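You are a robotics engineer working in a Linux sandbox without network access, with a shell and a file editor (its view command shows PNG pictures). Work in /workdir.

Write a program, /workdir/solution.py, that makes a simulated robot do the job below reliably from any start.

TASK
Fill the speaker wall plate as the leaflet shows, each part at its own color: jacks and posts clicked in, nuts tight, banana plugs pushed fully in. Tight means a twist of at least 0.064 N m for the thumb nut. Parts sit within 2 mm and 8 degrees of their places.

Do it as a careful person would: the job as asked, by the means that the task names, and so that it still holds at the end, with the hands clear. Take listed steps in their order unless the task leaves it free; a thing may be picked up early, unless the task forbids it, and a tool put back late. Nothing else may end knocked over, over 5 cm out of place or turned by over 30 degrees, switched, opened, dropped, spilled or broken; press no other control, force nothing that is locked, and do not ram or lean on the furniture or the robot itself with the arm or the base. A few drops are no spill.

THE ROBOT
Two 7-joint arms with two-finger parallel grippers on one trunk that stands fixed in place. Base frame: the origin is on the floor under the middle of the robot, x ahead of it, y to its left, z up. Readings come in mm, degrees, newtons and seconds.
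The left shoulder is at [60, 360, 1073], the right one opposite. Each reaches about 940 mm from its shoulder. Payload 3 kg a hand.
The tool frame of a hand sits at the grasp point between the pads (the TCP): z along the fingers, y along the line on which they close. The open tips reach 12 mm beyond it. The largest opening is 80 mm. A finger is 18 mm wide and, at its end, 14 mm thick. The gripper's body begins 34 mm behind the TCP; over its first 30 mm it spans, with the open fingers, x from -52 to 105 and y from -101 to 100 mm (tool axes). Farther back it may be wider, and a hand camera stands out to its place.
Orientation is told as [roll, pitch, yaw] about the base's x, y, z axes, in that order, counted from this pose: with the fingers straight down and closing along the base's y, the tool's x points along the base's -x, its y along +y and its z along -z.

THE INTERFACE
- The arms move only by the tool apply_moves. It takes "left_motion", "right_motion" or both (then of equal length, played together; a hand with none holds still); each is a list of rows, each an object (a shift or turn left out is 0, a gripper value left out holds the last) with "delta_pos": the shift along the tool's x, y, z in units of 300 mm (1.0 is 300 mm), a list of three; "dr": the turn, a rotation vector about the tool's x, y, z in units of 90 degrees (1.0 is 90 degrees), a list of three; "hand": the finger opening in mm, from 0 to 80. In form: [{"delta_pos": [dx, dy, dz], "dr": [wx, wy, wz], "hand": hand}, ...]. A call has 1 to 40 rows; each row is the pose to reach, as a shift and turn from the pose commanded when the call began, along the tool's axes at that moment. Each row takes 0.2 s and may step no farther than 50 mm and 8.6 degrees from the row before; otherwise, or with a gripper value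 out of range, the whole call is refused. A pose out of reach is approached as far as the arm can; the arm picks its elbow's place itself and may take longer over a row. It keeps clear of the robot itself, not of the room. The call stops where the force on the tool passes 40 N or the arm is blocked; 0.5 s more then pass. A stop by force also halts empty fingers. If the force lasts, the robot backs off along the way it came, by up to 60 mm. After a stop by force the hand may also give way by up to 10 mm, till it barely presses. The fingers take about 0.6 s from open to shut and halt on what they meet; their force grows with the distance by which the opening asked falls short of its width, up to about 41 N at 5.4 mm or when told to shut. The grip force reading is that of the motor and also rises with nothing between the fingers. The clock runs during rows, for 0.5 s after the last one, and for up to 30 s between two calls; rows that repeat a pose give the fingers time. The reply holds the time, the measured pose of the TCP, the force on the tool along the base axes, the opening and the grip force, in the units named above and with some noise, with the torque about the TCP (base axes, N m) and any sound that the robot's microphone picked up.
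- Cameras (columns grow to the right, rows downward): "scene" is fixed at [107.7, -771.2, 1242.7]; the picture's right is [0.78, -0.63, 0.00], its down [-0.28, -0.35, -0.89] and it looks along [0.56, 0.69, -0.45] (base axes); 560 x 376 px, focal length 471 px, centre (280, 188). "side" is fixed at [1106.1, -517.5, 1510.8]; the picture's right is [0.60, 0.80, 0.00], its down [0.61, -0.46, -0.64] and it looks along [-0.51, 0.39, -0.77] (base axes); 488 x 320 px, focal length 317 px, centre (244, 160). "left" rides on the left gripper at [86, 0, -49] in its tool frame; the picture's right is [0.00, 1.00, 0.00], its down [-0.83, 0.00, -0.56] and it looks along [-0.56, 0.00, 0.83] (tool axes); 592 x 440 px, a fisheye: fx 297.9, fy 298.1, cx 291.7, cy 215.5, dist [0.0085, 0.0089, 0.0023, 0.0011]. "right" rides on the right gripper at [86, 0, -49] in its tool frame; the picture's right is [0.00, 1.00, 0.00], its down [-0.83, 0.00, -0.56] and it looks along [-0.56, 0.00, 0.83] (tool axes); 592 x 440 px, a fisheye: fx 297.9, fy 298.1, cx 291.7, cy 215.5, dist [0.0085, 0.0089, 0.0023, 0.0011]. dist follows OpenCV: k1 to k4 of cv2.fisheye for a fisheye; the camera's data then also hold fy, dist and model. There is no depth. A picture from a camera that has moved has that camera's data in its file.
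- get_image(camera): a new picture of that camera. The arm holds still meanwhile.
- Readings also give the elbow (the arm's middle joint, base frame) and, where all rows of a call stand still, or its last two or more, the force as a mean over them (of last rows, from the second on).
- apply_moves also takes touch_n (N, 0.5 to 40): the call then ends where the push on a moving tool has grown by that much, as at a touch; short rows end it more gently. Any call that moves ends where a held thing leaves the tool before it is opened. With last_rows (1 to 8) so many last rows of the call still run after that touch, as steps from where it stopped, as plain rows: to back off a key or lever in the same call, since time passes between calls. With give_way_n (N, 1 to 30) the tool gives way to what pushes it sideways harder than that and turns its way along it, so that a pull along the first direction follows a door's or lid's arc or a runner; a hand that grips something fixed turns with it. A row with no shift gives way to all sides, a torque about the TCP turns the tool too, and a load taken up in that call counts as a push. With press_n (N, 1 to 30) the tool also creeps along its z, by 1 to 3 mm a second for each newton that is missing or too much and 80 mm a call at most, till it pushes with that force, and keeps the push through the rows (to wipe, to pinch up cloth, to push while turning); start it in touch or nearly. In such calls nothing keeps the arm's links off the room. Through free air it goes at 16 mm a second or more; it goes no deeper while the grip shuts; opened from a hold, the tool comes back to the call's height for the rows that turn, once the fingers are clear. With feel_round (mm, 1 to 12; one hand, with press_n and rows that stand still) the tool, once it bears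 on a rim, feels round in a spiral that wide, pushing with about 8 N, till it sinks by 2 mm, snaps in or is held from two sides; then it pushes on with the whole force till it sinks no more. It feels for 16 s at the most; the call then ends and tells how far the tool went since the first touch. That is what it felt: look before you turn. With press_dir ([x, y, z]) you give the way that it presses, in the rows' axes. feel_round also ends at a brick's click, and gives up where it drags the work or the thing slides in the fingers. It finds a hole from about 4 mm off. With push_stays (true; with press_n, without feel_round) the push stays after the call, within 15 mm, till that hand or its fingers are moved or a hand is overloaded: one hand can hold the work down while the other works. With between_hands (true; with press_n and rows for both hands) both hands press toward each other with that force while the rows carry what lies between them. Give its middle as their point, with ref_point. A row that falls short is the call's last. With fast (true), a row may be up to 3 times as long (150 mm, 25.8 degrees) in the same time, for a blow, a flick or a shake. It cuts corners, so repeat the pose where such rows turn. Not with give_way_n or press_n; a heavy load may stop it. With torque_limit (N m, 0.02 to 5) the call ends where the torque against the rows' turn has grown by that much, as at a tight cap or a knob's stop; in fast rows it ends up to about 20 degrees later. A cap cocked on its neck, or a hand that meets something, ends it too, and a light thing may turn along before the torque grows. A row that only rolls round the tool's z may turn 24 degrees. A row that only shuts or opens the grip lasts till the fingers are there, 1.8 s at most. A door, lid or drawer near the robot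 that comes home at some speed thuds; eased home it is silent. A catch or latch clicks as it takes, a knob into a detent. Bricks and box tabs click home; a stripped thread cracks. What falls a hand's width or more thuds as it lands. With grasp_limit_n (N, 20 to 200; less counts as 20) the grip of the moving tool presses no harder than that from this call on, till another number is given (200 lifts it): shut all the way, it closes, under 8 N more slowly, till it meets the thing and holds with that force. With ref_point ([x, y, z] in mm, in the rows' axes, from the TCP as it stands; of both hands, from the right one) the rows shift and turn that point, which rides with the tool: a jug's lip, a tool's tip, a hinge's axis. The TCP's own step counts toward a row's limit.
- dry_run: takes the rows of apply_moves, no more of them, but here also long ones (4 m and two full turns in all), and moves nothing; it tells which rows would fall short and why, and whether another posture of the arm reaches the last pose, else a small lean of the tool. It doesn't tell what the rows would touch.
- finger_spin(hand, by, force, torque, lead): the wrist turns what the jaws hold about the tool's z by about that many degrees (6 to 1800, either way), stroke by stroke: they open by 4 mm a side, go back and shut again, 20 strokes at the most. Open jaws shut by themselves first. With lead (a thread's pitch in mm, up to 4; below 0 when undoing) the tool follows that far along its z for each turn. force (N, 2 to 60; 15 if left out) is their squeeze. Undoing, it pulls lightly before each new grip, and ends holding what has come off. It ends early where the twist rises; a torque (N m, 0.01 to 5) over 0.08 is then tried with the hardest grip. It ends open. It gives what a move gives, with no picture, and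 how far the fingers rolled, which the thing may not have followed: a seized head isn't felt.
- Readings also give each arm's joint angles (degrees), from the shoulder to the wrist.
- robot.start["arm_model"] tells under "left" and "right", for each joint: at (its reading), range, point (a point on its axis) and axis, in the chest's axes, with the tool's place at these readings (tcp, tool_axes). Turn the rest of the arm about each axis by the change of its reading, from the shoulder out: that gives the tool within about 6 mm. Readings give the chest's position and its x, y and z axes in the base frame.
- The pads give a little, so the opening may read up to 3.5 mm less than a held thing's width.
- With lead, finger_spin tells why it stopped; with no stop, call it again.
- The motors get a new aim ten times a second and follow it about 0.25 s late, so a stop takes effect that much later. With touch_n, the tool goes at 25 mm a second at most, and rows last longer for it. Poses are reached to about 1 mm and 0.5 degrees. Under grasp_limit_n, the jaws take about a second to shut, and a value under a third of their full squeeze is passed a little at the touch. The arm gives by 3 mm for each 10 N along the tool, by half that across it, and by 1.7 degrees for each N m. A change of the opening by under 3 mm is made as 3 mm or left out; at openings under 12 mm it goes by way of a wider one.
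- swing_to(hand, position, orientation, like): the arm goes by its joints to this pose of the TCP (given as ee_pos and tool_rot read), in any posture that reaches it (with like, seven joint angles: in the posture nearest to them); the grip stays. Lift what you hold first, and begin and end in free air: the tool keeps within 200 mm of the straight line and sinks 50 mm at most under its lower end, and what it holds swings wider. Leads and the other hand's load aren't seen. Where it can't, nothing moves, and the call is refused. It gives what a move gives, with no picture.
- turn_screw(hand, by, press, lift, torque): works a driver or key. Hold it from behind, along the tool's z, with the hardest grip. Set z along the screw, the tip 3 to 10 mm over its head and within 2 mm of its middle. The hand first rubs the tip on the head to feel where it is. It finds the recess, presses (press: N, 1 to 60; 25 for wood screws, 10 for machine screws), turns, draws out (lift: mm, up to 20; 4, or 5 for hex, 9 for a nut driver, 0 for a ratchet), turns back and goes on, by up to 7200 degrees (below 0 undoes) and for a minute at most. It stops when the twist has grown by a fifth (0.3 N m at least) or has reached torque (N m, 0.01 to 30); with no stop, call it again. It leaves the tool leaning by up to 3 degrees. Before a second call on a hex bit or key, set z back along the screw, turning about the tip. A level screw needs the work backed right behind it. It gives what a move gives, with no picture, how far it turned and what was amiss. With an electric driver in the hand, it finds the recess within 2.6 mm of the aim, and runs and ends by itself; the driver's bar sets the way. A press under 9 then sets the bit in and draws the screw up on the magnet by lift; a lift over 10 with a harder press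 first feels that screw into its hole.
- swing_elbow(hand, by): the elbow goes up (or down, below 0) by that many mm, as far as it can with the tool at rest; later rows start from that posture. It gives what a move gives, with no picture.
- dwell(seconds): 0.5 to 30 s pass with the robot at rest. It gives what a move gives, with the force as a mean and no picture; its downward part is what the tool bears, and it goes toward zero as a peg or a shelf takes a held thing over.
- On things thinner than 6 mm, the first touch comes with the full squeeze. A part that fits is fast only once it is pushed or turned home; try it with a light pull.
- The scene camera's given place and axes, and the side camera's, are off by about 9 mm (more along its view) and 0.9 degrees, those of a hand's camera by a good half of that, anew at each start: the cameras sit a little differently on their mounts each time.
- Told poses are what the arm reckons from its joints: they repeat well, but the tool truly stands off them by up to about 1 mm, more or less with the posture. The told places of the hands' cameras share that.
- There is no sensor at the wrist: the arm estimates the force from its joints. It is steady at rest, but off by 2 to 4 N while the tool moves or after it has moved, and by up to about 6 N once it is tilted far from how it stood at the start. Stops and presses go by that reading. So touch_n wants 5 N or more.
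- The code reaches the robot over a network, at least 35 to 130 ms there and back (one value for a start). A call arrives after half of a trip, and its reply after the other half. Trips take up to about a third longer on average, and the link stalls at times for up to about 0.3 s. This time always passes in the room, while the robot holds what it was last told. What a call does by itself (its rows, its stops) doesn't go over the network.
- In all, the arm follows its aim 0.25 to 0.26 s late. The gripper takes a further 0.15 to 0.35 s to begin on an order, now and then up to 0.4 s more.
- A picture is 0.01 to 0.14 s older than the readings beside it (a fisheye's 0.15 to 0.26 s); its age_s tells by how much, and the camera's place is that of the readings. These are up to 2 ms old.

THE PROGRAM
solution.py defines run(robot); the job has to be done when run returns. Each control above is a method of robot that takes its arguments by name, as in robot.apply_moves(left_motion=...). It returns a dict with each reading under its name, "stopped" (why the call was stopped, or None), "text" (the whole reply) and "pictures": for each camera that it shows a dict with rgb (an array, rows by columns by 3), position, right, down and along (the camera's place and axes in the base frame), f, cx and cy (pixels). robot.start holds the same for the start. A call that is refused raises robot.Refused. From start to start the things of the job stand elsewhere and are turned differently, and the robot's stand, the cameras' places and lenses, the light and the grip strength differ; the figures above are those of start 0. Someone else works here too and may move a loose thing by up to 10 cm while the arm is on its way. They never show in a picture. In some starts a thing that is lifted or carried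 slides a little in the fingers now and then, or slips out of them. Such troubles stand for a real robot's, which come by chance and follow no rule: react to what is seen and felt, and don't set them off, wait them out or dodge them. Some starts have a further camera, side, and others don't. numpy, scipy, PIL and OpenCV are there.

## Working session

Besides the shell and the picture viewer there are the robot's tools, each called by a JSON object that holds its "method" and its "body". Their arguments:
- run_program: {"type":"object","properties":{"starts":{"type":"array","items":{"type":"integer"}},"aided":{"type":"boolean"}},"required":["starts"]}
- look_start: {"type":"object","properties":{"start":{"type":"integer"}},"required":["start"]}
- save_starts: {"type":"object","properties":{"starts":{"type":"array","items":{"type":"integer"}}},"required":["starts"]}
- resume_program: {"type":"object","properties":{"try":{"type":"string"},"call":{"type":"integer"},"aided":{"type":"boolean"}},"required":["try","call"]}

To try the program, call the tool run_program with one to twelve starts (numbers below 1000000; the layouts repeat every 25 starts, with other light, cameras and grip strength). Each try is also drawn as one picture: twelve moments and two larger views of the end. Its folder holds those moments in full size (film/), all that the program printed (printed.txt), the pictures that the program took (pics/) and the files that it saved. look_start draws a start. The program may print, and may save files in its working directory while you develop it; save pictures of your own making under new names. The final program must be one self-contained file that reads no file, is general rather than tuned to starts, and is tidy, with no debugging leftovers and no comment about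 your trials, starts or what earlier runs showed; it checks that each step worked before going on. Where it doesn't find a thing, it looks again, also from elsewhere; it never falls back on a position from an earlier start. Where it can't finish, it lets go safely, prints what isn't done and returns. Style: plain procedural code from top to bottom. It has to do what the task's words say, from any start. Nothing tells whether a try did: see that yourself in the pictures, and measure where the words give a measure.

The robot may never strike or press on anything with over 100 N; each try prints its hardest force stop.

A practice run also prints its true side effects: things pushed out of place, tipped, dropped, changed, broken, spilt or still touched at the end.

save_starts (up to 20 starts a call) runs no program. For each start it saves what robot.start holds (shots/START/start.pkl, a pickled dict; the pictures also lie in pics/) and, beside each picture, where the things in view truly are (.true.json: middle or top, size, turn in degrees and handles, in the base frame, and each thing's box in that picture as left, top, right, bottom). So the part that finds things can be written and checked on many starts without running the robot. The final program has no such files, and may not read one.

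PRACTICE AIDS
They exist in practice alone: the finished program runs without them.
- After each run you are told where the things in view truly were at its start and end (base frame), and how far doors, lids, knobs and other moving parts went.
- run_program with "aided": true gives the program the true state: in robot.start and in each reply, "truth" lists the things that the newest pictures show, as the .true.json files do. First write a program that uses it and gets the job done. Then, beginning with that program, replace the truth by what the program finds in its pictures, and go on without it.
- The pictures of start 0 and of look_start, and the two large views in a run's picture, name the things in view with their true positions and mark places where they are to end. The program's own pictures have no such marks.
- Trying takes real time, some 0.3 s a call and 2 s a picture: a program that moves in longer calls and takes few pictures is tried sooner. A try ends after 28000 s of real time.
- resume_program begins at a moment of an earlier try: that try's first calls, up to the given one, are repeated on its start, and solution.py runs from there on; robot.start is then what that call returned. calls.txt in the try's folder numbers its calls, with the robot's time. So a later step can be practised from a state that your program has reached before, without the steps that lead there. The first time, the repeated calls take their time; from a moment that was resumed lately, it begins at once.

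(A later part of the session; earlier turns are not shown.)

```bash
cd /workdir && cat src/10_base.py src/15_hand.py src/20_sight.py
```

```text
"""Fills a speaker wall plate: jacks, bushings, binding posts, thumb nuts, banana plugs.

Lengths are in mm, angles in degrees, forces in N. A pose is a point p and a matrix R
whose columns are the axes, both in the robot's base frame.
"""
import contextlib
import functools
import heapq
import itertools
import math
import re
from types import SimpleNamespace as Record

import cv2
import numpy as np
from scipy import ndimage
from scipy.optimize import least_squares
from scipy.spatial.transform import Rotation

# ------------------------------------------------------------------ geometry

X, Y, Z = np.eye(3)
EYE = np.eye(3)
DOWN = np.diag([-1.0, 1.0, -1.0])
norm = np.linalg.norm
cv2.setNumThreads(1)


def unit(v):
    return v / np.sqrt((v * v).sum(-1, keepdims=True) + 1e-24)


def cross(a, b):
    return a[..., [1, 2, 0]] * b[..., [2, 0, 1]] - a[..., [2, 0, 1]] * b[..., [1, 2, 0]]


def turn(vector):
    """The matrix of a rotation vector."""
    return cv2.Rodrigues(np.radians(vector, dtype=float))[0]


def turn_of(R):
    """The rotation vector of a matrix."""
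    return Rotation.from_matrix(R).as_rotvec(degrees=True)


def turn_between(R, other_R):
    return math.degrees(math.acos(max(-1, min(1, (np.vdot(R, other_R) - 1) / 2))))


def axes_from(x, z):
    z = unit(z)
    x = unit(x - z * (x @ z))
    return np.array([x, cross(z, x), z]).T


def heading(v):
    return math.degrees(math.atan2(v[1], v[0]))


def wrap(angle):
    return (angle + 180) % 360 - 180


def level(v):
    return v * [1, 1, 0]


def angle_between(a, b):
    return math.degrees(math.acos(max(-1, min(1, a @ b / math.sqrt((a @ a) * (b @ b))))))


# ------------------------------------------------------------------ the things of the job

OTHER, WHITE, BLACK, RED, GOLD, GREEN, PURPLE, BLUE, WOOD, LIT_WOOD, INK, HOLE, SHINE, TABLE = range(14)
NAMES = {WHITE: "white", BLACK: "black", RED: "red", GREEN: "green", PURPLE: "purple", BLUE: "blue"}


def box(z0, z1, half_x, half_y, colour=OTHER, x=0.0, y=0.0):
    return Record(round=False, colour=colour, centre=np.array([x, y, (z0 + z1) / 2]),
                  half=np.array([half_x, half_y, (z1 - z0) / 2]))


def rod(z0, z1, radius, colour=OTHER, x=0.0, y=0.0):
    solid = box(z0, z1, radius, radius, colour, x, y)
    solid.round = True
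    return solid


def body(solids, p, R):
    return Record(solids=solids, p=np.array(p, float), R=R)


# The kit, in its own frame: the origin is on the table under the middle of the plate.
PLATE_TOP = 44.5
JACK_HOLES = [(0, 0), (33, 0), (-33, 0)]
POST_HOLES = [(24, -52), (-24, -52), (24, 52), (-24, 52)]
PLATE = [box(38, PLATE_TOP, 57, 81.5, WHITE, 4)]
MARKS = ([rod(PLATE_TOP, PLATE_TOP + 0.02, 14.25, INK, x, y) for x, y in POST_HOLES]
         + [rod(PLATE_TOP, PLATE_TOP + 0.04, 12.05, WHITE, x, y) for x, y in POST_HOLES]
         + [box(PLATE_TOP, PLATE_TOP + 0.02, 6.9, 2.9, INK, x, y)
            for x, _ in JACK_HOLES for y in (-16, 16)])
OPENINGS = ([rod(PLATE_TOP, PLATE_TOP + 0.06, 7.1, HOLE, x, y) for x, y in POST_HOLES]
            + [box(PLATE_TOP, PLATE_TOP + 0.06, 8.3, 7.4, HOLE, x, y) for x, y in JACK_HOLES])
CRADLE = [box(0, 10, 66, 115, WOOD, 4), box(10, 38, 66, 14.5, WOOD, 4, 83.5), box(10, 38, 66, 14.5, WOOD, 4, -83.5)]
RACKS = {"bushing": box(0, 9, 16.3, 95, WOOD, -85.6, 250), "post": box(0, 19.3, 16.3, 95, WOOD, -10.4, 250),
         "jack": box(0, 11, 18.4, 75, WOOD, 64.3, 230), "plug": box(0, 19.3, 16.3, 95, WOOD, 24.4, -250)}
SLOTS = {"bushing": [(-85.6, 181 + 46 * i) for i in range(4)], "post": [(-10.6, 181 + 46 * i) for i in range(4)],
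         "jack": [(64.3, 182.5 + 47.5 * i) for i in range(3)], "plug": [(24.4, -181 - 46 * i) for i in range(4)]}
RACK_HOLES = ([rod(9, 9.06, 7.5, HOLE, *slot) for slot in SLOTS["bushing"]]
              + [rod(19.3, 19.36, 4.3, HOLE, *slot) for slot in SLOTS["post"]]
              + [box(11, 11.06, 9.3, 8.4, HOLE, *slot) for slot in SLOTS["jack"]])
RACK_TOPS = [box(2 * rack.half[2], 2 * rack.half[2] + 0.03, *rack.half[:2], LIT_WOOD, *rack.centre[:2])
             for rack in RACKS.values()]
FIXTURES = PLATE + CRADLE + list(RACKS.values())
KIT_BULK = FIXTURES + [box(0, PLATE_TOP, 57, 81.5, WHITE, 4)]  # no hand goes under the plate


def jack_shape(colour):
    solids = [box(-17, 0, 8.05, 7.1, colour), box(0, 7.9, 10.4, 9.1, colour)]
    if colour == BLUE:
        return solids + [box(7.9, 7.95, 3.7, 5.5, HOLE)]
    return solids + [rod(7.9, 16.2, 4.1, WHITE) if colour == GREEN else rod(7.9, 16, 3.6, GOLD)]


def post_shape(colour):
    return [rod(-21.6, 0, 3.4, GOLD), rod(0, 9.2, 8.6, colour), rod(9.2, 22.5, 3.8, GOLD), rod(22.5, 22.55, 2.2, HOLE)]


def bushing_shape(colour):
    return [rod(-6.25, -6.2, 3.7, HOLE), rod(-6.2, 0, 6.2, colour), rod(0, 7.8, 10.65, colour), rod(7.8, 7.85, 3.9, HOLE)]


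def nut_shape(colour):
    return [rod(-0.05, 0, 3.6, HOLE), rod(0, 15.8, 8.75, colour), rod(15.8, 16.5, 8.6, SHINE), rod(16.5, 16.55, 3.6, HOLE)]


def plug_shape(colour):
    return [rod(-19, 0, 2, GOLD), rod(0, 5, 5, GOLD), rod(5, 32, 6.2, colour)]


# The kinds of parts, in the leaflet's order. A part's origin lies on its axis, at the shoulder on which
# it rests when it is home, and z points to its top.
#   tilts: how it can rest on the table.     in_rack: the origin's height when it stands in its rack.
#   neck, waist: fingers hold it above the neck to put it in, and below the waist to hand it over.
#   seat: the origin's height over the plate when it is home. Counted from there, it meets its opening
#   at entry, is safely in at inside, and slides down to rest without force.
KINDS = {
    "jack": Record(shape=jack_shape, tilts=(0, 84, 180), in_rack=17.2, neck=2.8, waist=-1,
                   seat=0, entry=17.5, inside=9, rest=6.3),
    "bushing": Record(shape=bushing_shape, tilts=(0, 56, 90, 180), in_rack=9, neck=1.5, waist=-0.5,
                      seat=0, entry=6.2, inside=3.5, rest=0),
    "post": Record(shape=post_shape, tilts=(90,), in_rack=22, neck=11.3, waist=9,
                   seat=8.4, entry=22, inside=15, rest=2),
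    "nut": Record(shape=nut_shape, tilts=(0, 90, 180), in_rack=None, neck=7, waist=6,
                  seat=17.9, entry=13.5, inside=7, rest=3),
    "plug": Record(shape=plug_shape, tilts=(90,), in_rack=20, neck=17, waist=15,
                   seat=35, entry=19, inside=10, rest=0),
}


def skin(solid, spacing):
    """Points all over a solid's surface."""
    steps = [np.linspace(-1, 1, 2 * math.ceil(half / spacing) + 1) for half in solid.half]
    points = np.array([point for point in itertools.product(*steps) if max(map(abs, point)) == 1])
    if solid.round:
        points[:, :2] = unit(points[:, :2]) * np.abs(points[:, :2]).max(1, keepdims=True)
    return solid.centre + points * solid.half


@functools.lru_cache(None)
def model_of(kind, colour):
    solids = KINDS[kind].shape(colour)
    return Record(kind=kind, colour=colour, solids=solids, skin=np.vstack([skin(solid, 2) for solid in solids]))


def part_at(kind, colour, p, R):
    return placed(model_of(kind, colour), p, R)


def placed(thing, p, R):
    return Record(**{**vars(thing), "p": np.array(p, float), "R": R})


def carried(thing, p, R):
    """A thing whose pose is given in the frame p, R, with its pose in the base frame."""
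    return placed(thing, p + R @ thing.p, R @ thing.R)


def relative(thing, p, R):
    """A thing with its pose in the frame p, R."""
    return placed(thing, (thing.p - p) @ R, R.T @ thing.R)


def overhang(solids, up):
    """How far the solids reach below their origin, given the way up in their frame."""
    return max(solid.half[2] * abs(up[2]) - solid.centre @ up
               + (solid.half[0] * norm(up[:2]) if solid.round else solid.half[:2] @ np.abs(up[:2]))
               for solid in solids)


def middle_of(part):
    """The middle of the part's widest solid."""
    return part.p + part.R @ max(part.solids, key=lambda solid: solid.half.prod()).centre


def distance_to(thing, points):
    """How far each point is from the thing; below 0 inside it."""
    local = (points - thing.p) @ thing.R
    nearest = np.full(len(points), np.inf)
    for solid in thing.solids:
        offset = np.abs(local - solid.centre)
        if solid.round:
            offset[:, :2] = np.hypot(offset[:, 0], offset[:, 1])[:, None] * [1, 0] - [0, 1e3]
        beyond = offset - solid.half
        nearest = np.minimum(nearest, norm(np.maximum(beyond, 0), axis=1) + np.minimum(beyond.max(1), 0))
    return nearest


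# ------------------------------------------------------------------ the hand's shape

TIP = 12.3  # how far the finger tips reach beyond the tool point
PAD = 9  # half the width of a finger
WRIST = 207  # how far the wrist lies behind the tool point
PALM = [box(-115, -35, 26, 101), box(-84, -44, 13, 17, x=-40), box(-85, -44, 18, 14, x=95),
        box(-125, -80, 35, 14, x=60), rod(-260, -105, 48), rod(-290, -150, 62, x=-30)]
FINGER = [box(-6.5, TIP, PAD, 7, y=7), box(-20, -6.5, 10, 10, y=12), box(-35, -20, 10.5, 13, y=18)]
PALM_POINTS = np.vstack([skin(solid, 13 if solid.half.max() < 110 and not solid.round else 30) for solid in PALM])
FINGER_POINTS = np.vstack([skin(solid, spacing) for solid, spacing in zip(FINGER, (3.5, 7, 7))])


def hand_shape(opening):
    return PALM + [Record(**{**vars(solid), "centre": (solid.centre + opening / 2 * Y) * [1, side, 1]})
                   for solid in FINGER for side in (1, -1)]


def clearance(p, R, opening, things, floor):
    """How much room the hand has to spare in this pose, among the things and over the floor."""
    finger = FINGER_POINTS + opening / 2 * Y
    room = np.inf
    for points, needed in ((np.vstack([finger, finger * [1, -1, 1]]), 0.8), (PALM_POINTS, 4)):
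        points = points @ R.T + p
        low, high = points.min(0) - 50, points.max(0) + 50
        gaps = [distance_to(thing, points).min() for thing in things
                if not hasattr(thing, "kind") or ((thing.p > low) & (thing.p < high)).all()]
        room = min(room, min(gaps, default=np.inf) - needed)
        if points[:, 2].min() < floor + needed:
            return -math.inf
    return room


# ------------------------------------------------------------------ cameras

def view_of(picture, correction=np.zeros(6)):
    """A picture with its camera's pose, corrected by a shift and a turn in the camera's axes."""
    axes = np.stack([picture["right"], picture["down"], picture["along"]], 1).astype(float)
    view = Record(rgb=np.ascontiguousarray(picture["rgb"]), dist=picture.get("dist"),
                  focal=np.array([picture["f"], picture.get("fy", picture["f"])]),
                  centre=np.array([picture["cx"], picture["cy"]]) - 0.5,
                  told=(np.array(picture["position"], float), Rotation.from_matrix(axes).as_matrix()),
                  screens=[], tints=None)
    view.smooth = np.uint16(200 * cv2.GaussianBlur(np.sqrt(view.rgb.astype(np.float32) * 255 + 500), (0, 0), 0.6))
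    return corrected(view, correction)


def corrected(view, correction):
    eye, axes = view.told
    return Record(**{**vars(view), "eye": eye + axes @ correction[:3], "axes": axes @ turn(correction[3:])})


def project(view, points):
    x, y, z = np.moveaxis((points - view.eye) @ view.axes, -1, 0)
    if view.dist is None:
        scale = 1 / np.maximum(z, 1e-3)
    else:
        r = np.hypot(x, y) + 1e-9
        angle = np.arctan2(r, z)
        scale = angle * np.polyval([*view.dist[::-1], 1], angle * angle) / r
    return np.stack([x * scale, y * scale], -1) * view.focal + view.centre


def sample(image, pixels, how=cv2.INTER_LINEAR):
    """The image's values at a grid of pixel positions."""
    return cv2.remap(image, pixels.astype(np.float32), None, how)


def trace(eye, rays, thing, shrink=0.0):
    """For each ray: at what multiple of its length it first meets the thing, and on which colour."""
    eye, rays = (eye - thing.p) @ thing.R, thing.R.T @ rays.T + 1e-9
    depth, colour = np.full(rays.shape[1], np.inf), np.zeros(rays.shape[1], int)
    flat = rays[0] ** 2 + rays[1] ** 2
    for solid in thing.solids:
        start, half = eye - solid.centre, solid.half - shrink
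        if half[2] <= 0:
            continue
        middle, span = -start[:, None] / rays, half[:, None] / np.abs(rays)
        if solid.round:
            closest = -(start[0] * rays[0] + start[1] * rays[1]) / flat
            square = closest ** 2 - (start[0] ** 2 + start[1] ** 2 - half[0] ** 2) / flat
            middle[:2], span[:2] = closest, np.sign(square) * np.sqrt(np.abs(square))
        enter, leave = (middle - span).max(0), (middle + span).min(0)
        hit = (enter < leave) & (enter > 0) & (enter < depth)
        depth[hit], colour[hit] = enter[hit], solid.colour
    return depth, colour


def in_sight(view, points, screens=()):
    """Which points the view shows: inside its picture, and behind neither a hand nor the screens."""
    flat = points.reshape(-1, 3)
    pixels, size = project(view, flat), np.array(view.rgb.shape[1::-1])
    seen = ((pixels > 4) & (pixels < size - 5)).all(1)
    if view.dist is not None:
        seen &= norm(pixels - view.centre, axis=1) < 0.525 * size[0]
    for screen in [*view.screens, *screens]:
        seen[seen] = trace(view.eye, flat[seen] - view.eye, screen, 0.15)[0] > 1
    return seen.reshape(points.shape[:-1])


def level_grid(centre, half_x, half_y, cell, R=EYE):
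    """Points on a level plane: rows run along x, columns along y."""
    xs, ys = (np.arange(-round(half / cell), round(half / cell) + 1) * cell for half in (half_x, half_y))
    return centre + xs[:, None, None] * R[:, 0] + ys[None, :, None] * R[:, 1]


# ------------------------------------------------------------------ colours

def ramp(values, none, full):
    return np.clip((values - none) / (full - none), 0, 1)


def chroma(rgb):
    logs = np.log(rgb + 12)
    return logs - logs.mean(-1, keepdims=True)


def balance(view, kit):
    """What white and the table look like to this camera, from a view of the plate."""
    def median(points, screens):
        return np.median(sample(view.rgb, project(view, points))[in_sight(view, points, screens)], 0)

    white = median(level_grid(kit.p + PLATE_TOP * Z, 50, 78, 4, kit.R), [])
    table = median(level_grid(kit.p, 130, 180, 6, kit.R), [body(FIXTURES, kit.p, kit.R)])
    return np.r_[white / white.mean(), chroma(table * white.mean() / white)]


def tint(view, light):
    """Gives the view a map for each colour: how well each pixel shows it, from 0 to 1."""
    rgb = (cv2.GaussianBlur(view.rgb.astype(np.float32), (0, 0), 0.7) / light[:3]).astype(np.float32)
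    hue, rich, bright = cv2.split(cv2.cvtColor(rgb + 5, cv2.COLOR_RGB2HSV))

    def shade(middle, width, least):
        return ramp(np.abs(wrap(hue - middle)), width + 9, width) * ramp(rich, least - 0.12, least) * ramp(bright, 16, 32)

    maps = np.zeros((TABLE + 1, *hue.shape), np.float32)
    table_hue = cv2.cvtColor(np.exp(light[None, None, 3:]).astype(np.float32), cv2.COLOR_RGB2HSV)[0, 0]
    maps[BLUE] = shade(219, 14, 0.57 if abs(table_hue[0] - 219) > 30 else max(0.5, table_hue[1] + 0.24))
    maps[TABLE] = ramp(norm(chroma(rgb) - light[3:], axis=2), 0.22, 0.12) * ramp(bright, 22, 42) * (1 - maps[BLUE])
    maps[RED] = shade(2, 12, 0.5)
    maps[GREEN] = shade(135, 28, 0.38)
    maps[PURPLE] = shade(268, 20, 0.4)
    maps[GOLD] = shade(43, 15, 0.33) * ramp(bright, 25, 55)
    maps[WOOD] = shade(40, 12, 0.18) * ramp(rich + bright / 1100, 0.8, 0.68)
    maps[LIT_WOOD] = maps[WOOD] * ramp(bright, 70, 110)
    maps[WHITE] = ramp(rich, 0.24, 0.14) * ramp(bright, 70, 130)
    maps[SHINE] = np.maximum(maps[GOLD], ramp(rich, 0.5, 0.3) * ramp(rgb[..., 0], 200, 235))
    coloured = maps[[TABLE, RED, GREEN, PURPLE, BLUE]].max(0)
    maps[BLACK] = ramp(bright, 120, 80) * (1 - np.maximum(coloured, maps[GOLD] * ramp(bright, 45, 80)))
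    maps[HOLE] = ramp(bright, 150, 80) * (1 - maps[[GREEN, PURPLE, BLUE]].max(0))
    maps[INK] = ramp(rgb.min(2), 250, 60)
    view.tints = np.uint8(maps * 255 + 0.5)
    return view


def tints_at(view, pixels):
    return np.stack([sample(tint, pixels) for tint in view.tints]) / np.float32(255)


# ------------------------------------------------------------------ fitting shapes to edges

def outline(thing, eye, spacing=1.5):
    """Points on the thing's edges and contours as seen from the eye, with their tangents."""
    eye = (eye - thing.p) @ thing.R
    points, tangents = [], []

    def line(middle, axis, half):
        count = int(min(2 * half / spacing, 16))
        steps = (np.arange(count) - (count - 1) / 2) * 1.8 * half / max(count, 1)
        points.append(middle + steps[:, None] * EYE[axis])
        tangents.append(np.tile(EYE[axis], (count, 1)))

    for solid in thing.solids:
        centre, half = solid.centre, solid.half
        levels = (1, -1) if half[2] > 0.1 else (1,)
        if solid.round:
            count = int(np.clip(2 * np.pi * half[0] / spacing, 10, 32))
            angles = np.arange(count) * 2 * np.pi / count
            spokes = np.stack([np.cos(angles), np.sin(angles), 0 * angles], 1)
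            for side in levels:
                points.append(centre + half[0] * spokes + side * half[2] * Z)
                tangents.append(cross(Z, spokes))
            away = level(eye - centre)
            aside = math.degrees(math.acos(min(1, half[0] / (norm(away) + 1e-9))))
            for side in (1, -1):
                line(centre + half[0] * turn(side * aside * Z) @ unit(away), 2, half[2])
        else:
            for i in (1, -1):
                for j in levels:
                    line(centre + half * [0, i, j], 0, half[0])
                    line(centre + half * [i, 0, j], 1, half[1])
                    line(centre + half * [i, j, 0], 2, half[2])
    return np.vstack(points), np.vstack(tangents)


def find_edges(view, thing, reach, screens=()):
    """Searches the picture across each visible edge of the thing, up to reach pixels either way.

    Gives the edge points in the thing's frame, the pixels found for them, the directions
    across the edges, and how clear each edge is (0 to 1).
    """
    local, tangents = outline(thing, view.eye)
    points, tangents = local @ thing.R.T + thing.p, tangents @ thing.R.T
    seen = in_sight(view, points, [thing, *screens])
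    local, points, tangents = local[seen], points[seen], tangents[seen]
    if not len(points):
        return local, np.zeros((0, 2)), np.zeros((0, 2)), np.zeros(0)
    rays = points - view.eye
    aside = 0.2 * unit(cross(tangents, rays))
    before, after = (trace(view.eye, rays + side * aside, thing)[1] for side in (-1, 1))
    pixels = project(view, points)
    along = unit(project(view, points + 0.1 * tangents) - pixels)
    across = project(view, points + aside) - pixels
    across = unit(across - along * (across * along).sum(1, keepdims=True))

    steps = np.arange(-reach - 2, reach + 2.01, 0.25)
    lines = pixels[:, None] + steps[:, None] * across[:, None]
    rows = np.arange(len(lines))
    slope = norm(ndimage.gaussian_filter1d(sample(view.smooth, lines, cv2.INTER_CUBIC) / 50, 2, 1, 1), axis=2)
    tints = tints_at(view, lines)
    change = 12 * ndimage.gaussian_filter1d(tints[after, rows] - tints[before, rows], 4, 1, 1)
    fitting = np.where((before == after)[:, None], 0.3, np.clip(change, 0, 1))
    merit = np.minimum(slope / 25, 1.5) * fitting * np.exp(-0.5 * (steps / reach) ** 2)
    peak = np.zeros(slope.shape, bool)
    peak[:, 4:-4] = ((slope >= np.roll(slope, 1, 1)) & (slope > np.roll(slope, -1, 1)))[:, 4:-4]
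    best = np.clip((merit * peak).argmax(1), 1, len(steps) - 2)
    left, top, right = (slope[rows, best + i] for i in (-1, 0, 1))
    offset = steps[best] + 0.125 * np.clip((left - right) / (left - 2 * top + right - 1e-9), -1, 1)
    return local, pixels + offset[:, None] * across, across, np.minimum(3 * (merit * peak)[rows, best], 1)


def edge_errors(view, p, R, edges):
    local, pixels, across, clearness = edges
    return ((project(view, local @ R.T + p) - pixels) * across).sum(1) * clearness


def settle(thing, views, spread, reaches=(4, 3, 2, 1.5), screens=(), frame=EYE):
    """The thing, moved until its edges lie on those in the views.

    spread tells how far it may plausibly shift along, and turn about, the frame's axes.
    The result's match is the share of its edges that were found where they belong.
    """
    spread = np.array(spread, float)

    def moved(x):
        step = x * spread
        return thing.p + frame @ step[:3], turn(frame @ step[3:]) @ thing.R

    def errors(x):
        p, R = moved(x)
        return np.concatenate([edge_errors(view, p, R, found) for view, found in zip(views, edges)])

    def softened(x):
        e = errors(x) / (0.3 * reach)
        return np.r_[1.5 * x, np.sign(e) * np.sqrt(np.log1p(e * e))]

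    x = np.zeros(6)
    for reach in reaches:
        edges = [find_edges(view, body(thing.solids, *moved(x)), reach, screens) for view in views]
        x = least_squares(softened, x, max_nfev=8).x
    clearness = np.concatenate([found[3] for found in edges])
    close = np.abs(errors(x)) < 0.8 * clearness
    p, R = moved(x)
    return Record(**{**vars(thing), "p": p, "R": R, "match": (clearness * close).sum() / max(len(close), 20)})
```

```bash
cd /workdir && cat src/30_plate.py src/40_parts.py
```

```text
# ------------------------------------------------------------------ finding the plate

def plate_pattern(yaw, cell):
    """The plate and its cradle as seen from straight above, in rough colours."""
    kit = body(PLATE + CRADLE + MARKS + OPENINGS, np.zeros(3), turn(yaw * Z))
    fine = level_grid(PLATE_TOP * Z, 60, 90, cell / 3)
    colours = trace(1e5 * Z, fine.reshape(-1, 3) - 1e5 * Z, kit)[1].reshape(fine.shape[:2])
    shades = np.full(TABLE + 1, 0.3, np.float32)
    shades[[WHITE, WOOD, HOLE]] = 1.0, 0.55, 0.1
    return cv2.blur(shades[colours], (3, 3))[::3, ::3]


def match_plate(view, centre, half, heights, patterns, cell):
    """The best place for the plate in one view: its score, the kit's origin and its yaw."""
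    pale = cv2.GaussianBlur(view.rgb.min(2).astype(np.float32), (0, 0), 0.7)
    best = (0.0, None, None)
    for height in heights:
        grid = level_grid(level(centre) + (height + PLATE_TOP) * Z, half + 60, half + 90, cell)
        above = sample(pale, project(view, grid))
        above += 8 * (np.indices(above.shape).sum(0) % 2)  # keeps blank areas from matching
        for yaw, pattern in patterns.items():
            scores = cv2.matchTemplate(above, pattern, cv2.TM_CCOEFF_NORMED)
            row, column = np.unravel_index(scores.argmax(), scores.shape)
            if scores[row, column] > best[0]:
                middle = grid[row + pattern.shape[0] // 2, column + pattern.shape[1] // 2]
                best = (scores[row, column], middle - PLATE_TOP * Z, yaw)
    return best


def fit_marks(view, kit, reaches=(4, 3, 2, 1.5), spread=(9, 9, 9, 3, 3, 3), screens=()):
    """The kit's pose as the printed marks on the plate give it in one view."""
    marks = body(MARKS + [box(PLATE_TOP - 0.1, PLATE_TOP, 500, 500, WHITE)], kit.p, kit.R)
    return settle(marks, [view], spread, reaches, screens)


def calibrate(sightings, table_height=None):
    """The kit's pose and each hand camera's correction that best explain all sightings of the marks.

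    A sighting is a hand, its view and the marks' pose in that view.
    """
    hands = sorted({hand for hand, _, _ in sightings})
    edges = [find_edges(view, marks, 1.5) for _, view, marks in sightings]
    first = sightings[0][2]
    mount = np.array([4, 4, 7, 0.4, 0.4, 0.4])
    wobble = np.array([0.4, 0.4, 0.4, 0.06, 0.06, 0.06])

    def unpack(x):
        corrections = dict(zip(hands, x[4:4 + 6 * len(hands)].reshape(-1, 6) * mount))
        p = first.p + x[:3] if table_height is None else level(first.p + x[:3]) + table_height * Z
        return (p, turn((heading(first.R[:, 0]) + x[3]) * Z), corrections,
                x[4 + 6 * len(hands):].reshape(-1, 6) * wobble)

    def errors(x):
        p, R, corrections, wobbles = unpack(x)
        return np.concatenate([x[4:]] + [
            1.5 * edge_errors(corrected(view, corrections[hand] + off), p, R, found)
            for (hand, view, _), found, off in zip(sightings, edges, wobbles)])

    x = least_squares(errors, np.zeros(4 + 6 * len(hands) + 6 * len(sightings)), loss="soft_l1", f_scale=2).x
    p, R, corrections, _ = unpack(x)
    return body(KIT_BULK, p, R), corrections


# ------------------------------------------------------------------ finding the parts

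LEAFLET_WIDTH, LEAFLET_LEAN = 405, 27
LOOK_ALIKES = {GOLD: [WOOD, LIT_WOOD], SHINE: [WOOD, LIT_WOOD, WHITE], WHITE: [WHITE], BLACK: [HOLE, INK], HOLE: [HOLE]}


def ground(kit, points):
    """The height of the kit's top surface over the table, at each point."""
    local = (points - kit.p) @ kit.R
    height = np.zeros(points.shape[:-1])
    for solid in FIXTURES:
        over = (np.abs(local - solid.centre) < solid.half)[..., :2].all(-1)
        height = np.maximum(height, over * (solid.centre[2] + solid.half[2]))
    return height


def evidence(view, grid, scenery):
    """For each colour, how much the view speaks for it and against the scenery at the grid's points.

    Also gives how much it could speak for it at most, and how deep the scenery lies along the rays to it.
    """
    rays = grid.reshape(-1, 3) - view.eye
    depth, behind = np.full(len(rays), np.inf), np.full(len(rays), TABLE)
    for thing in scenery:
        reached, colour = trace(view.eye, rays, thing)
        behind, depth = np.where(reached < depth, colour, behind), np.minimum(depth, reached)
    depth, behind = depth.reshape(grid.shape[:2]), behind.reshape(1, *grid.shape[:2])
    tints = tints_at(view, project(view, grid))
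    seen = in_sight(view, grid) & (depth > 1)
    telling = np.ones(tints.shape, np.float32) * seen
    for colour, alike in LOOK_ALIKES.items():
        telling[colour] *= np.where(np.isin(behind[0], alike), 0.3, 1)
    return (tints - np.maximum(np.take_along_axis(tints, behind, 0), 0.3 * (1 - tints))) * seen, telling, depth


def table_map(views, grid, screens):
    """Where some view shows bare table at the grid's points, how white the rest is, and what is seen at all."""
    bare, white, count = 0, 0, 0
    for view in views:
        seen = in_sight(view, grid, screens) & (unit(view.eye - grid)[..., 2] > 0.4)
        tints = tints_at(view, project(view, grid)) * seen
        bare = np.maximum(bare, cv2.blur(tints[TABLE], (2, 2)))
        white, count = white + tints[WHITE], count + seen
    return bare > 0.6, white / np.maximum(count, 1), count > 0


def largest(mask):
    labels, count = ndimage.label(mask)
    return labels == 1 + np.bincount(labels.ravel(), minlength=2)[1:].argmax()


def find_leaflet(grid, bare, white, kit):
    """The leaflet as a slab that leans back from its foot, the long straight front of a white area."""
    sheet = ~bare & (white > 0.5) & ((grid - kit.p) @ kit.R[:, 0] > 75)
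    fronts = grid[1:][sheet[1:] & ndimage.binary_dilation(bare, iterations=1)[:-1] & ~sheet[:-1]]
    best = fronts[:0]
    for yaw in np.arange(-25, 25.1, 1.0) if len(fronts) else []:
        depth = fronts @ turn(yaw * Z) @ kit.R[:, 0]
        near = np.abs(depth - depth[:, None]) < 3.5
        row = fronts[near[near.sum(1).argmax()]]
        best = row if len(row) > len(best) else best
    if len(best) < 30:
        return []
    along = np.linalg.svd(best - best.mean(0))[2][0]
    along *= np.sign(along @ kit.R[:, 1])
    ends = np.sort((best - best.mean(0)) @ along)[[1, -2]]
    half = max(np.ptp(ends), 2 * LEAFLET_WIDTH - np.ptp(ends)) / 2 + 8
    R = axes_from(cross(along, Z), Z) @ turn(LEAFLET_LEAN * Y)
    return [body([box(-10, 285, 60, half, WHITE, 58)], best.mean(0) + along * ends.mean(), R)]


def surroundings(views, kit):
    """The table's extent in the kit's frame, and everything bulky that stands on it."""
    cell = 4
    grid = level_grid(kit.p + kit.R @ [60, -40, 0], 380, 520, cell, kit.R)
    bare, white, _ = table_map(views, grid, [kit])
    bulky = find_leaflet(grid, bare, white, kit)
    bare, _, seen = table_map(views, grid, [kit, *bulky])
    top = (grid[largest(ndimage.binary_opening(bare, iterations=2))] - kit.p) @ kit.R
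    low, high = np.percentile(top[:, :2], [0.1, 99.9], axis=0)
    local = ((grid - kit.p) @ kit.R)[..., :2]
    taken = seen & ~bare & ((local > low + cell) & (local < high - cell)).all(-1)
    labels, count = ndimage.label(ndimage.binary_opening(taken, np.ones((8, 8))))
    for label in range(1, count + 1):
        patch = ndimage.binary_dilation(labels == label, iterations=3, mask=taken)
        (x, y), sides, yaw = cv2.minAreaRect(local[patch].astype(np.float32))
        height = 45 if max(sides) < 120 else 110
        bulky.append(body([box(0, height, sides[0] / 2 + cell, sides[1] / 2 + cell)],
                          kit.p + kit.R @ [x, y, 0], kit.R @ turn(yaw * Z)))
    return (low, high), bulky


def likely_places(views, kit, scenery, region, colours):
    """Places in the region (a level grid) where the views agree on a spot of one of the colours."""
    grid = region + (ground(kit, region)[..., None] + 10) * Z
    total, count = 0, 0.1
    for view in views:
        maps, telling, _ = evidence(view, grid, scenery)
        weight = np.minimum((250 * unit(view.eye - grid)[..., 2] / norm(grid - view.eye, axis=2)) ** 4, 2)
        total, count = total + maps * weight, count + telling[OTHER] * weight
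    cell = norm(region[0, 0] - region[0, 1])
    for colour in colours:
        mean = np.maximum(total[colour] / count, 0)
        wide = ndimage.gaussian_filter(mean, 16 / cell)
        spots = ndimage.gaussian_filter(mean, 3.5 / cell) - wide
        peaks = (spots == ndimage.maximum_filter(spots, int(24 / cell))) & (spots > 0.16) & (spots > 1.3 * wide)
        for row, column in sorted(np.argwhere(peaks), key=lambda at: -spots[tuple(at)])[:30]:
            yield colour, grid[row, column]


def resting_poses(kind, colour, place, kit):
    """The ways in which a part can rest with its middle at this place."""
    poses = []
    for tilt in KINDS[kind].tilts:
        yaws = range(0, 360, 15) if tilt % 180 else range(0, 90, 15) if kind == "jack" else [0]
        for yaw in yaws:
            part = part_at(kind, colour, place, turn(yaw * Z) @ turn(tilt * Y))
            height = kit.p[2] + ground(kit, place) + overhang(part.solids, part.R[2])
            poses.append(placed(part, level(2 * place - middle_of(part)) + height * Z, part.R))
    return poses


def rack_places(kit, kind):
    return [kit.p + kit.R @ [*slot, KINDS[kind].in_rack] for slot in SLOTS.get(kind, [])]


def is_racked(kit, part):
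    return part.R[2, 2] > 0.9 and any(norm(part.p - p) < 5 for p in rack_places(kit, part.kind))


def correlate(image, mask):
    """The image's sum under the mask, for each place that the mask can have on it."""
    shifts = np.subtract(image.shape, mask.shape) + 1
    return np.lib.stride_tricks.sliding_window_view(image, shifts)[mask].sum(0)


def weigh(guesses, views, kit, scenery, reach):
    """The guesses, each shifted sideways by up to reach to where the views support it best; the best first.

    A guess's support is the area that speaks for it, its share how much of each main colour is there.
    """
    cell = 1.5
    margin = round(reach / cell)
    middle = np.mean([middle_of(guess) for guess in guesses], 0)
    middle[2] = max(middle[2], kit.p[2] + ground(kit, middle) + 8)
    grid = level_grid(middle, 33 + margin * cell, 33 + margin * cell, cell)
    inner = np.s_[margin:len(grid) - margin, margin:len(grid) - margin]
    sights = [evidence(view, grid, scenery) for view in views]
    weighed = []
    for guess in guesses:
        found, area, spill = {}, {}, 0
        for view, (maps, telling, behind) in zip(views, sights):
            depth, colours = (a.reshape(grid[inner].shape[:2]) for a in
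                              trace(view.eye, grid[inner].reshape(-1, 3) - view.eye, guess))
            slant = unit(view.eye - guess.p)[2] * cell ** 2
            for colour in {solid.colour for solid in guess.solids}:
                mask = (colours == colour) & (depth < behind[inner])
                found[colour] = found.get(colour, 0) + slant * correlate(maps[colour], mask)
                area[colour] = area.get(colour, 0) + slant * telling[colour][inner][mask].sum()
            halo = cv2.dilate(np.uint8(colours > 0), np.ones((7, 7))) > (colours > 0)
            spill = spill + slant * correlate(np.maximum(maps[guess.colour], 0), halo)
        support = sum(found.values()) - 0.5 * spill
        at = np.unravel_index(support.argmax(), support.shape)
        whole = sum(area.values()) + 1e-6
        shifted = placed(guess, guess.p + cell * np.array([at[0] - margin, at[1] - margin, 0]), guess.R)
        shifted.support = support[at] / len(views)
        shifted.share = min([support[at] / whole] + [0.25 + found[c][at] / area[c] for c in area if area[c] > 0.2 * whole])
        weighed.append(shifted)
    return sorted(weighed, key=lambda guess: -guess.support)


def closest_views(views, place, scenery, count=3):
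    """The best views of a place, from among those that show the most of what lies around it."""
    shown = [in_sight(view, place + 6 * np.array([X, -X, Y, -Y]), scenery).sum() for view in views]
    seeing = [view for view, points in zip(views, shown) if points >= max(*shown, 2)]
    return sorted(seeing, key=lambda view: norm(view.eye - place) / unit(view.eye - place)[2])[:count]


def refine(part, views, kit, scenery):
    """The part with its pose fitted to its edges. Unless it leans on the kit, it rests as it was guessed to."""
    if is_racked(kit, part):
        return settle(part, views, (2, 2, 0.4, 1, 1, 3), screens=scenery)
    sway = 2 if part.kind == "jack" and abs(part.R[2, 2]) < 0.9 else 0.4
    part = settle(part, views, (3, 3, 0.2, sway, sway, 8), screens=scenery)
    if distance_to(kit, part.skin @ part.R.T + part.p).min() < -1:
        part = settle(part, views, (2, 2, 1, 6, 6, 4), screens=scenery)
    return part


def decide(guesses, views, kit, scenery, missed):
    """Of the best guesses that differ in their axes, the one that colours and edges together bear out.

    A pose counts for less each time that the fingers have missed a part taken to lie so.
    """
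    rivals = []
    for guess in guesses:
        if guess.support > 0.7 * guesses[0].support and len(rivals) < 5 and all(
                angle_between(guess.R[:, 2], rival.R[:, 2]) > 50 for rival in rivals):
            rivals.append(guess)
    rivals = weigh([refine(rival, views, kit, scenery) for rival in rivals], views, kit, scenery, 0)

    def merit(part):
        unsteady = part.R[2, 2] < -0.9 or (part.kind in ("bushing", "nut") and part.R[2, 2] < 0.9)
        misses = sum(norm(each.p - part.p) < 12 and each.R[:, 2] @ part.R[:, 2] > 0.85 for each in missed)
        return part.match + part.share + part.support / rivals[0].support - 0.08 * unsteady - 0.12 * misses

    decide.rivals = [(merit(r), r) for r in rivals]  #D
    return max(rivals, key=merit)


def without_rivals(parts):
    """The parts, the best borne out first, less those that would lie inside a better one."""
    kept = []
    for part in sorted(parts, key=lambda part: -part.share - 2 * part.match):
        points = np.vstack([part.skin @ part.R.T + part.p, middle_of(part)])
        if all(distance_to(each, points).min() > -2.5 for each in kept):
            kept.append(part)
    return kept


def detect(views, kit, scenery, low, high, wanted, missed=()):
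    """The loose parts that the views show between two corners, given in the kit's frame.

    wanted holds the pairs of kind and colour to look for.
    """
    def inside(place):
        local = ((place - kit.p) @ kit.R)[:2]
        return ((local > low) & (local < high)).all()

    region = level_grid(kit.p + kit.R @ [*(low + high) / 2, 0], *(high - low) / 2 + 8, 2.5, kit.R)
    colours = {colour for _, colour in wanted} | ({SHINE} if any(kind == "nut" for kind, _ in wanted) else set())
    options = [([part_at(kind, colour, p, kit.R)], 1.5) for kind, colour in wanted
               for p in rack_places(kit, kind) if inside(p)]
    options += [(resting_poses(kind, colour, place, kit), 9)
                for spot, place in likely_places(views, kit, scenery, region, colours) if inside(place)
                for kind, colour in wanted if colour == spot or (kind, spot) == ("nut", SHINE)]
    candidates = []
    for poses, reach in options:
        near = closest_views(views, middle_of(poses[0]) + 6 * Z, scenery)
        if near:
            candidates.append((weigh(poses, near, kit, scenery, reach), near))
    parts = []
    for guesses, near in sorted(candidates, key=lambda pair: -pair[0][0].support * max(pair[0][0].share, 0)):
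        best = guesses[0]
        apart = all(distance_to(part, middle_of(best)[None])[0] > 4 for part in parts)
        if inside(middle_of(best)) and (best.share > 0.2 if is_racked(kit, best) else best.share > 0.3 and apart):
            parts.append(decide(guesses, near, kit, scenery, missed))
            parts[-1].rivals = decide.rivals  #D
    detect.guesses = [(g[0], near) for g, near in candidates]  #D
    detect.all = parts  #D
    return without_rivals(parts)
```

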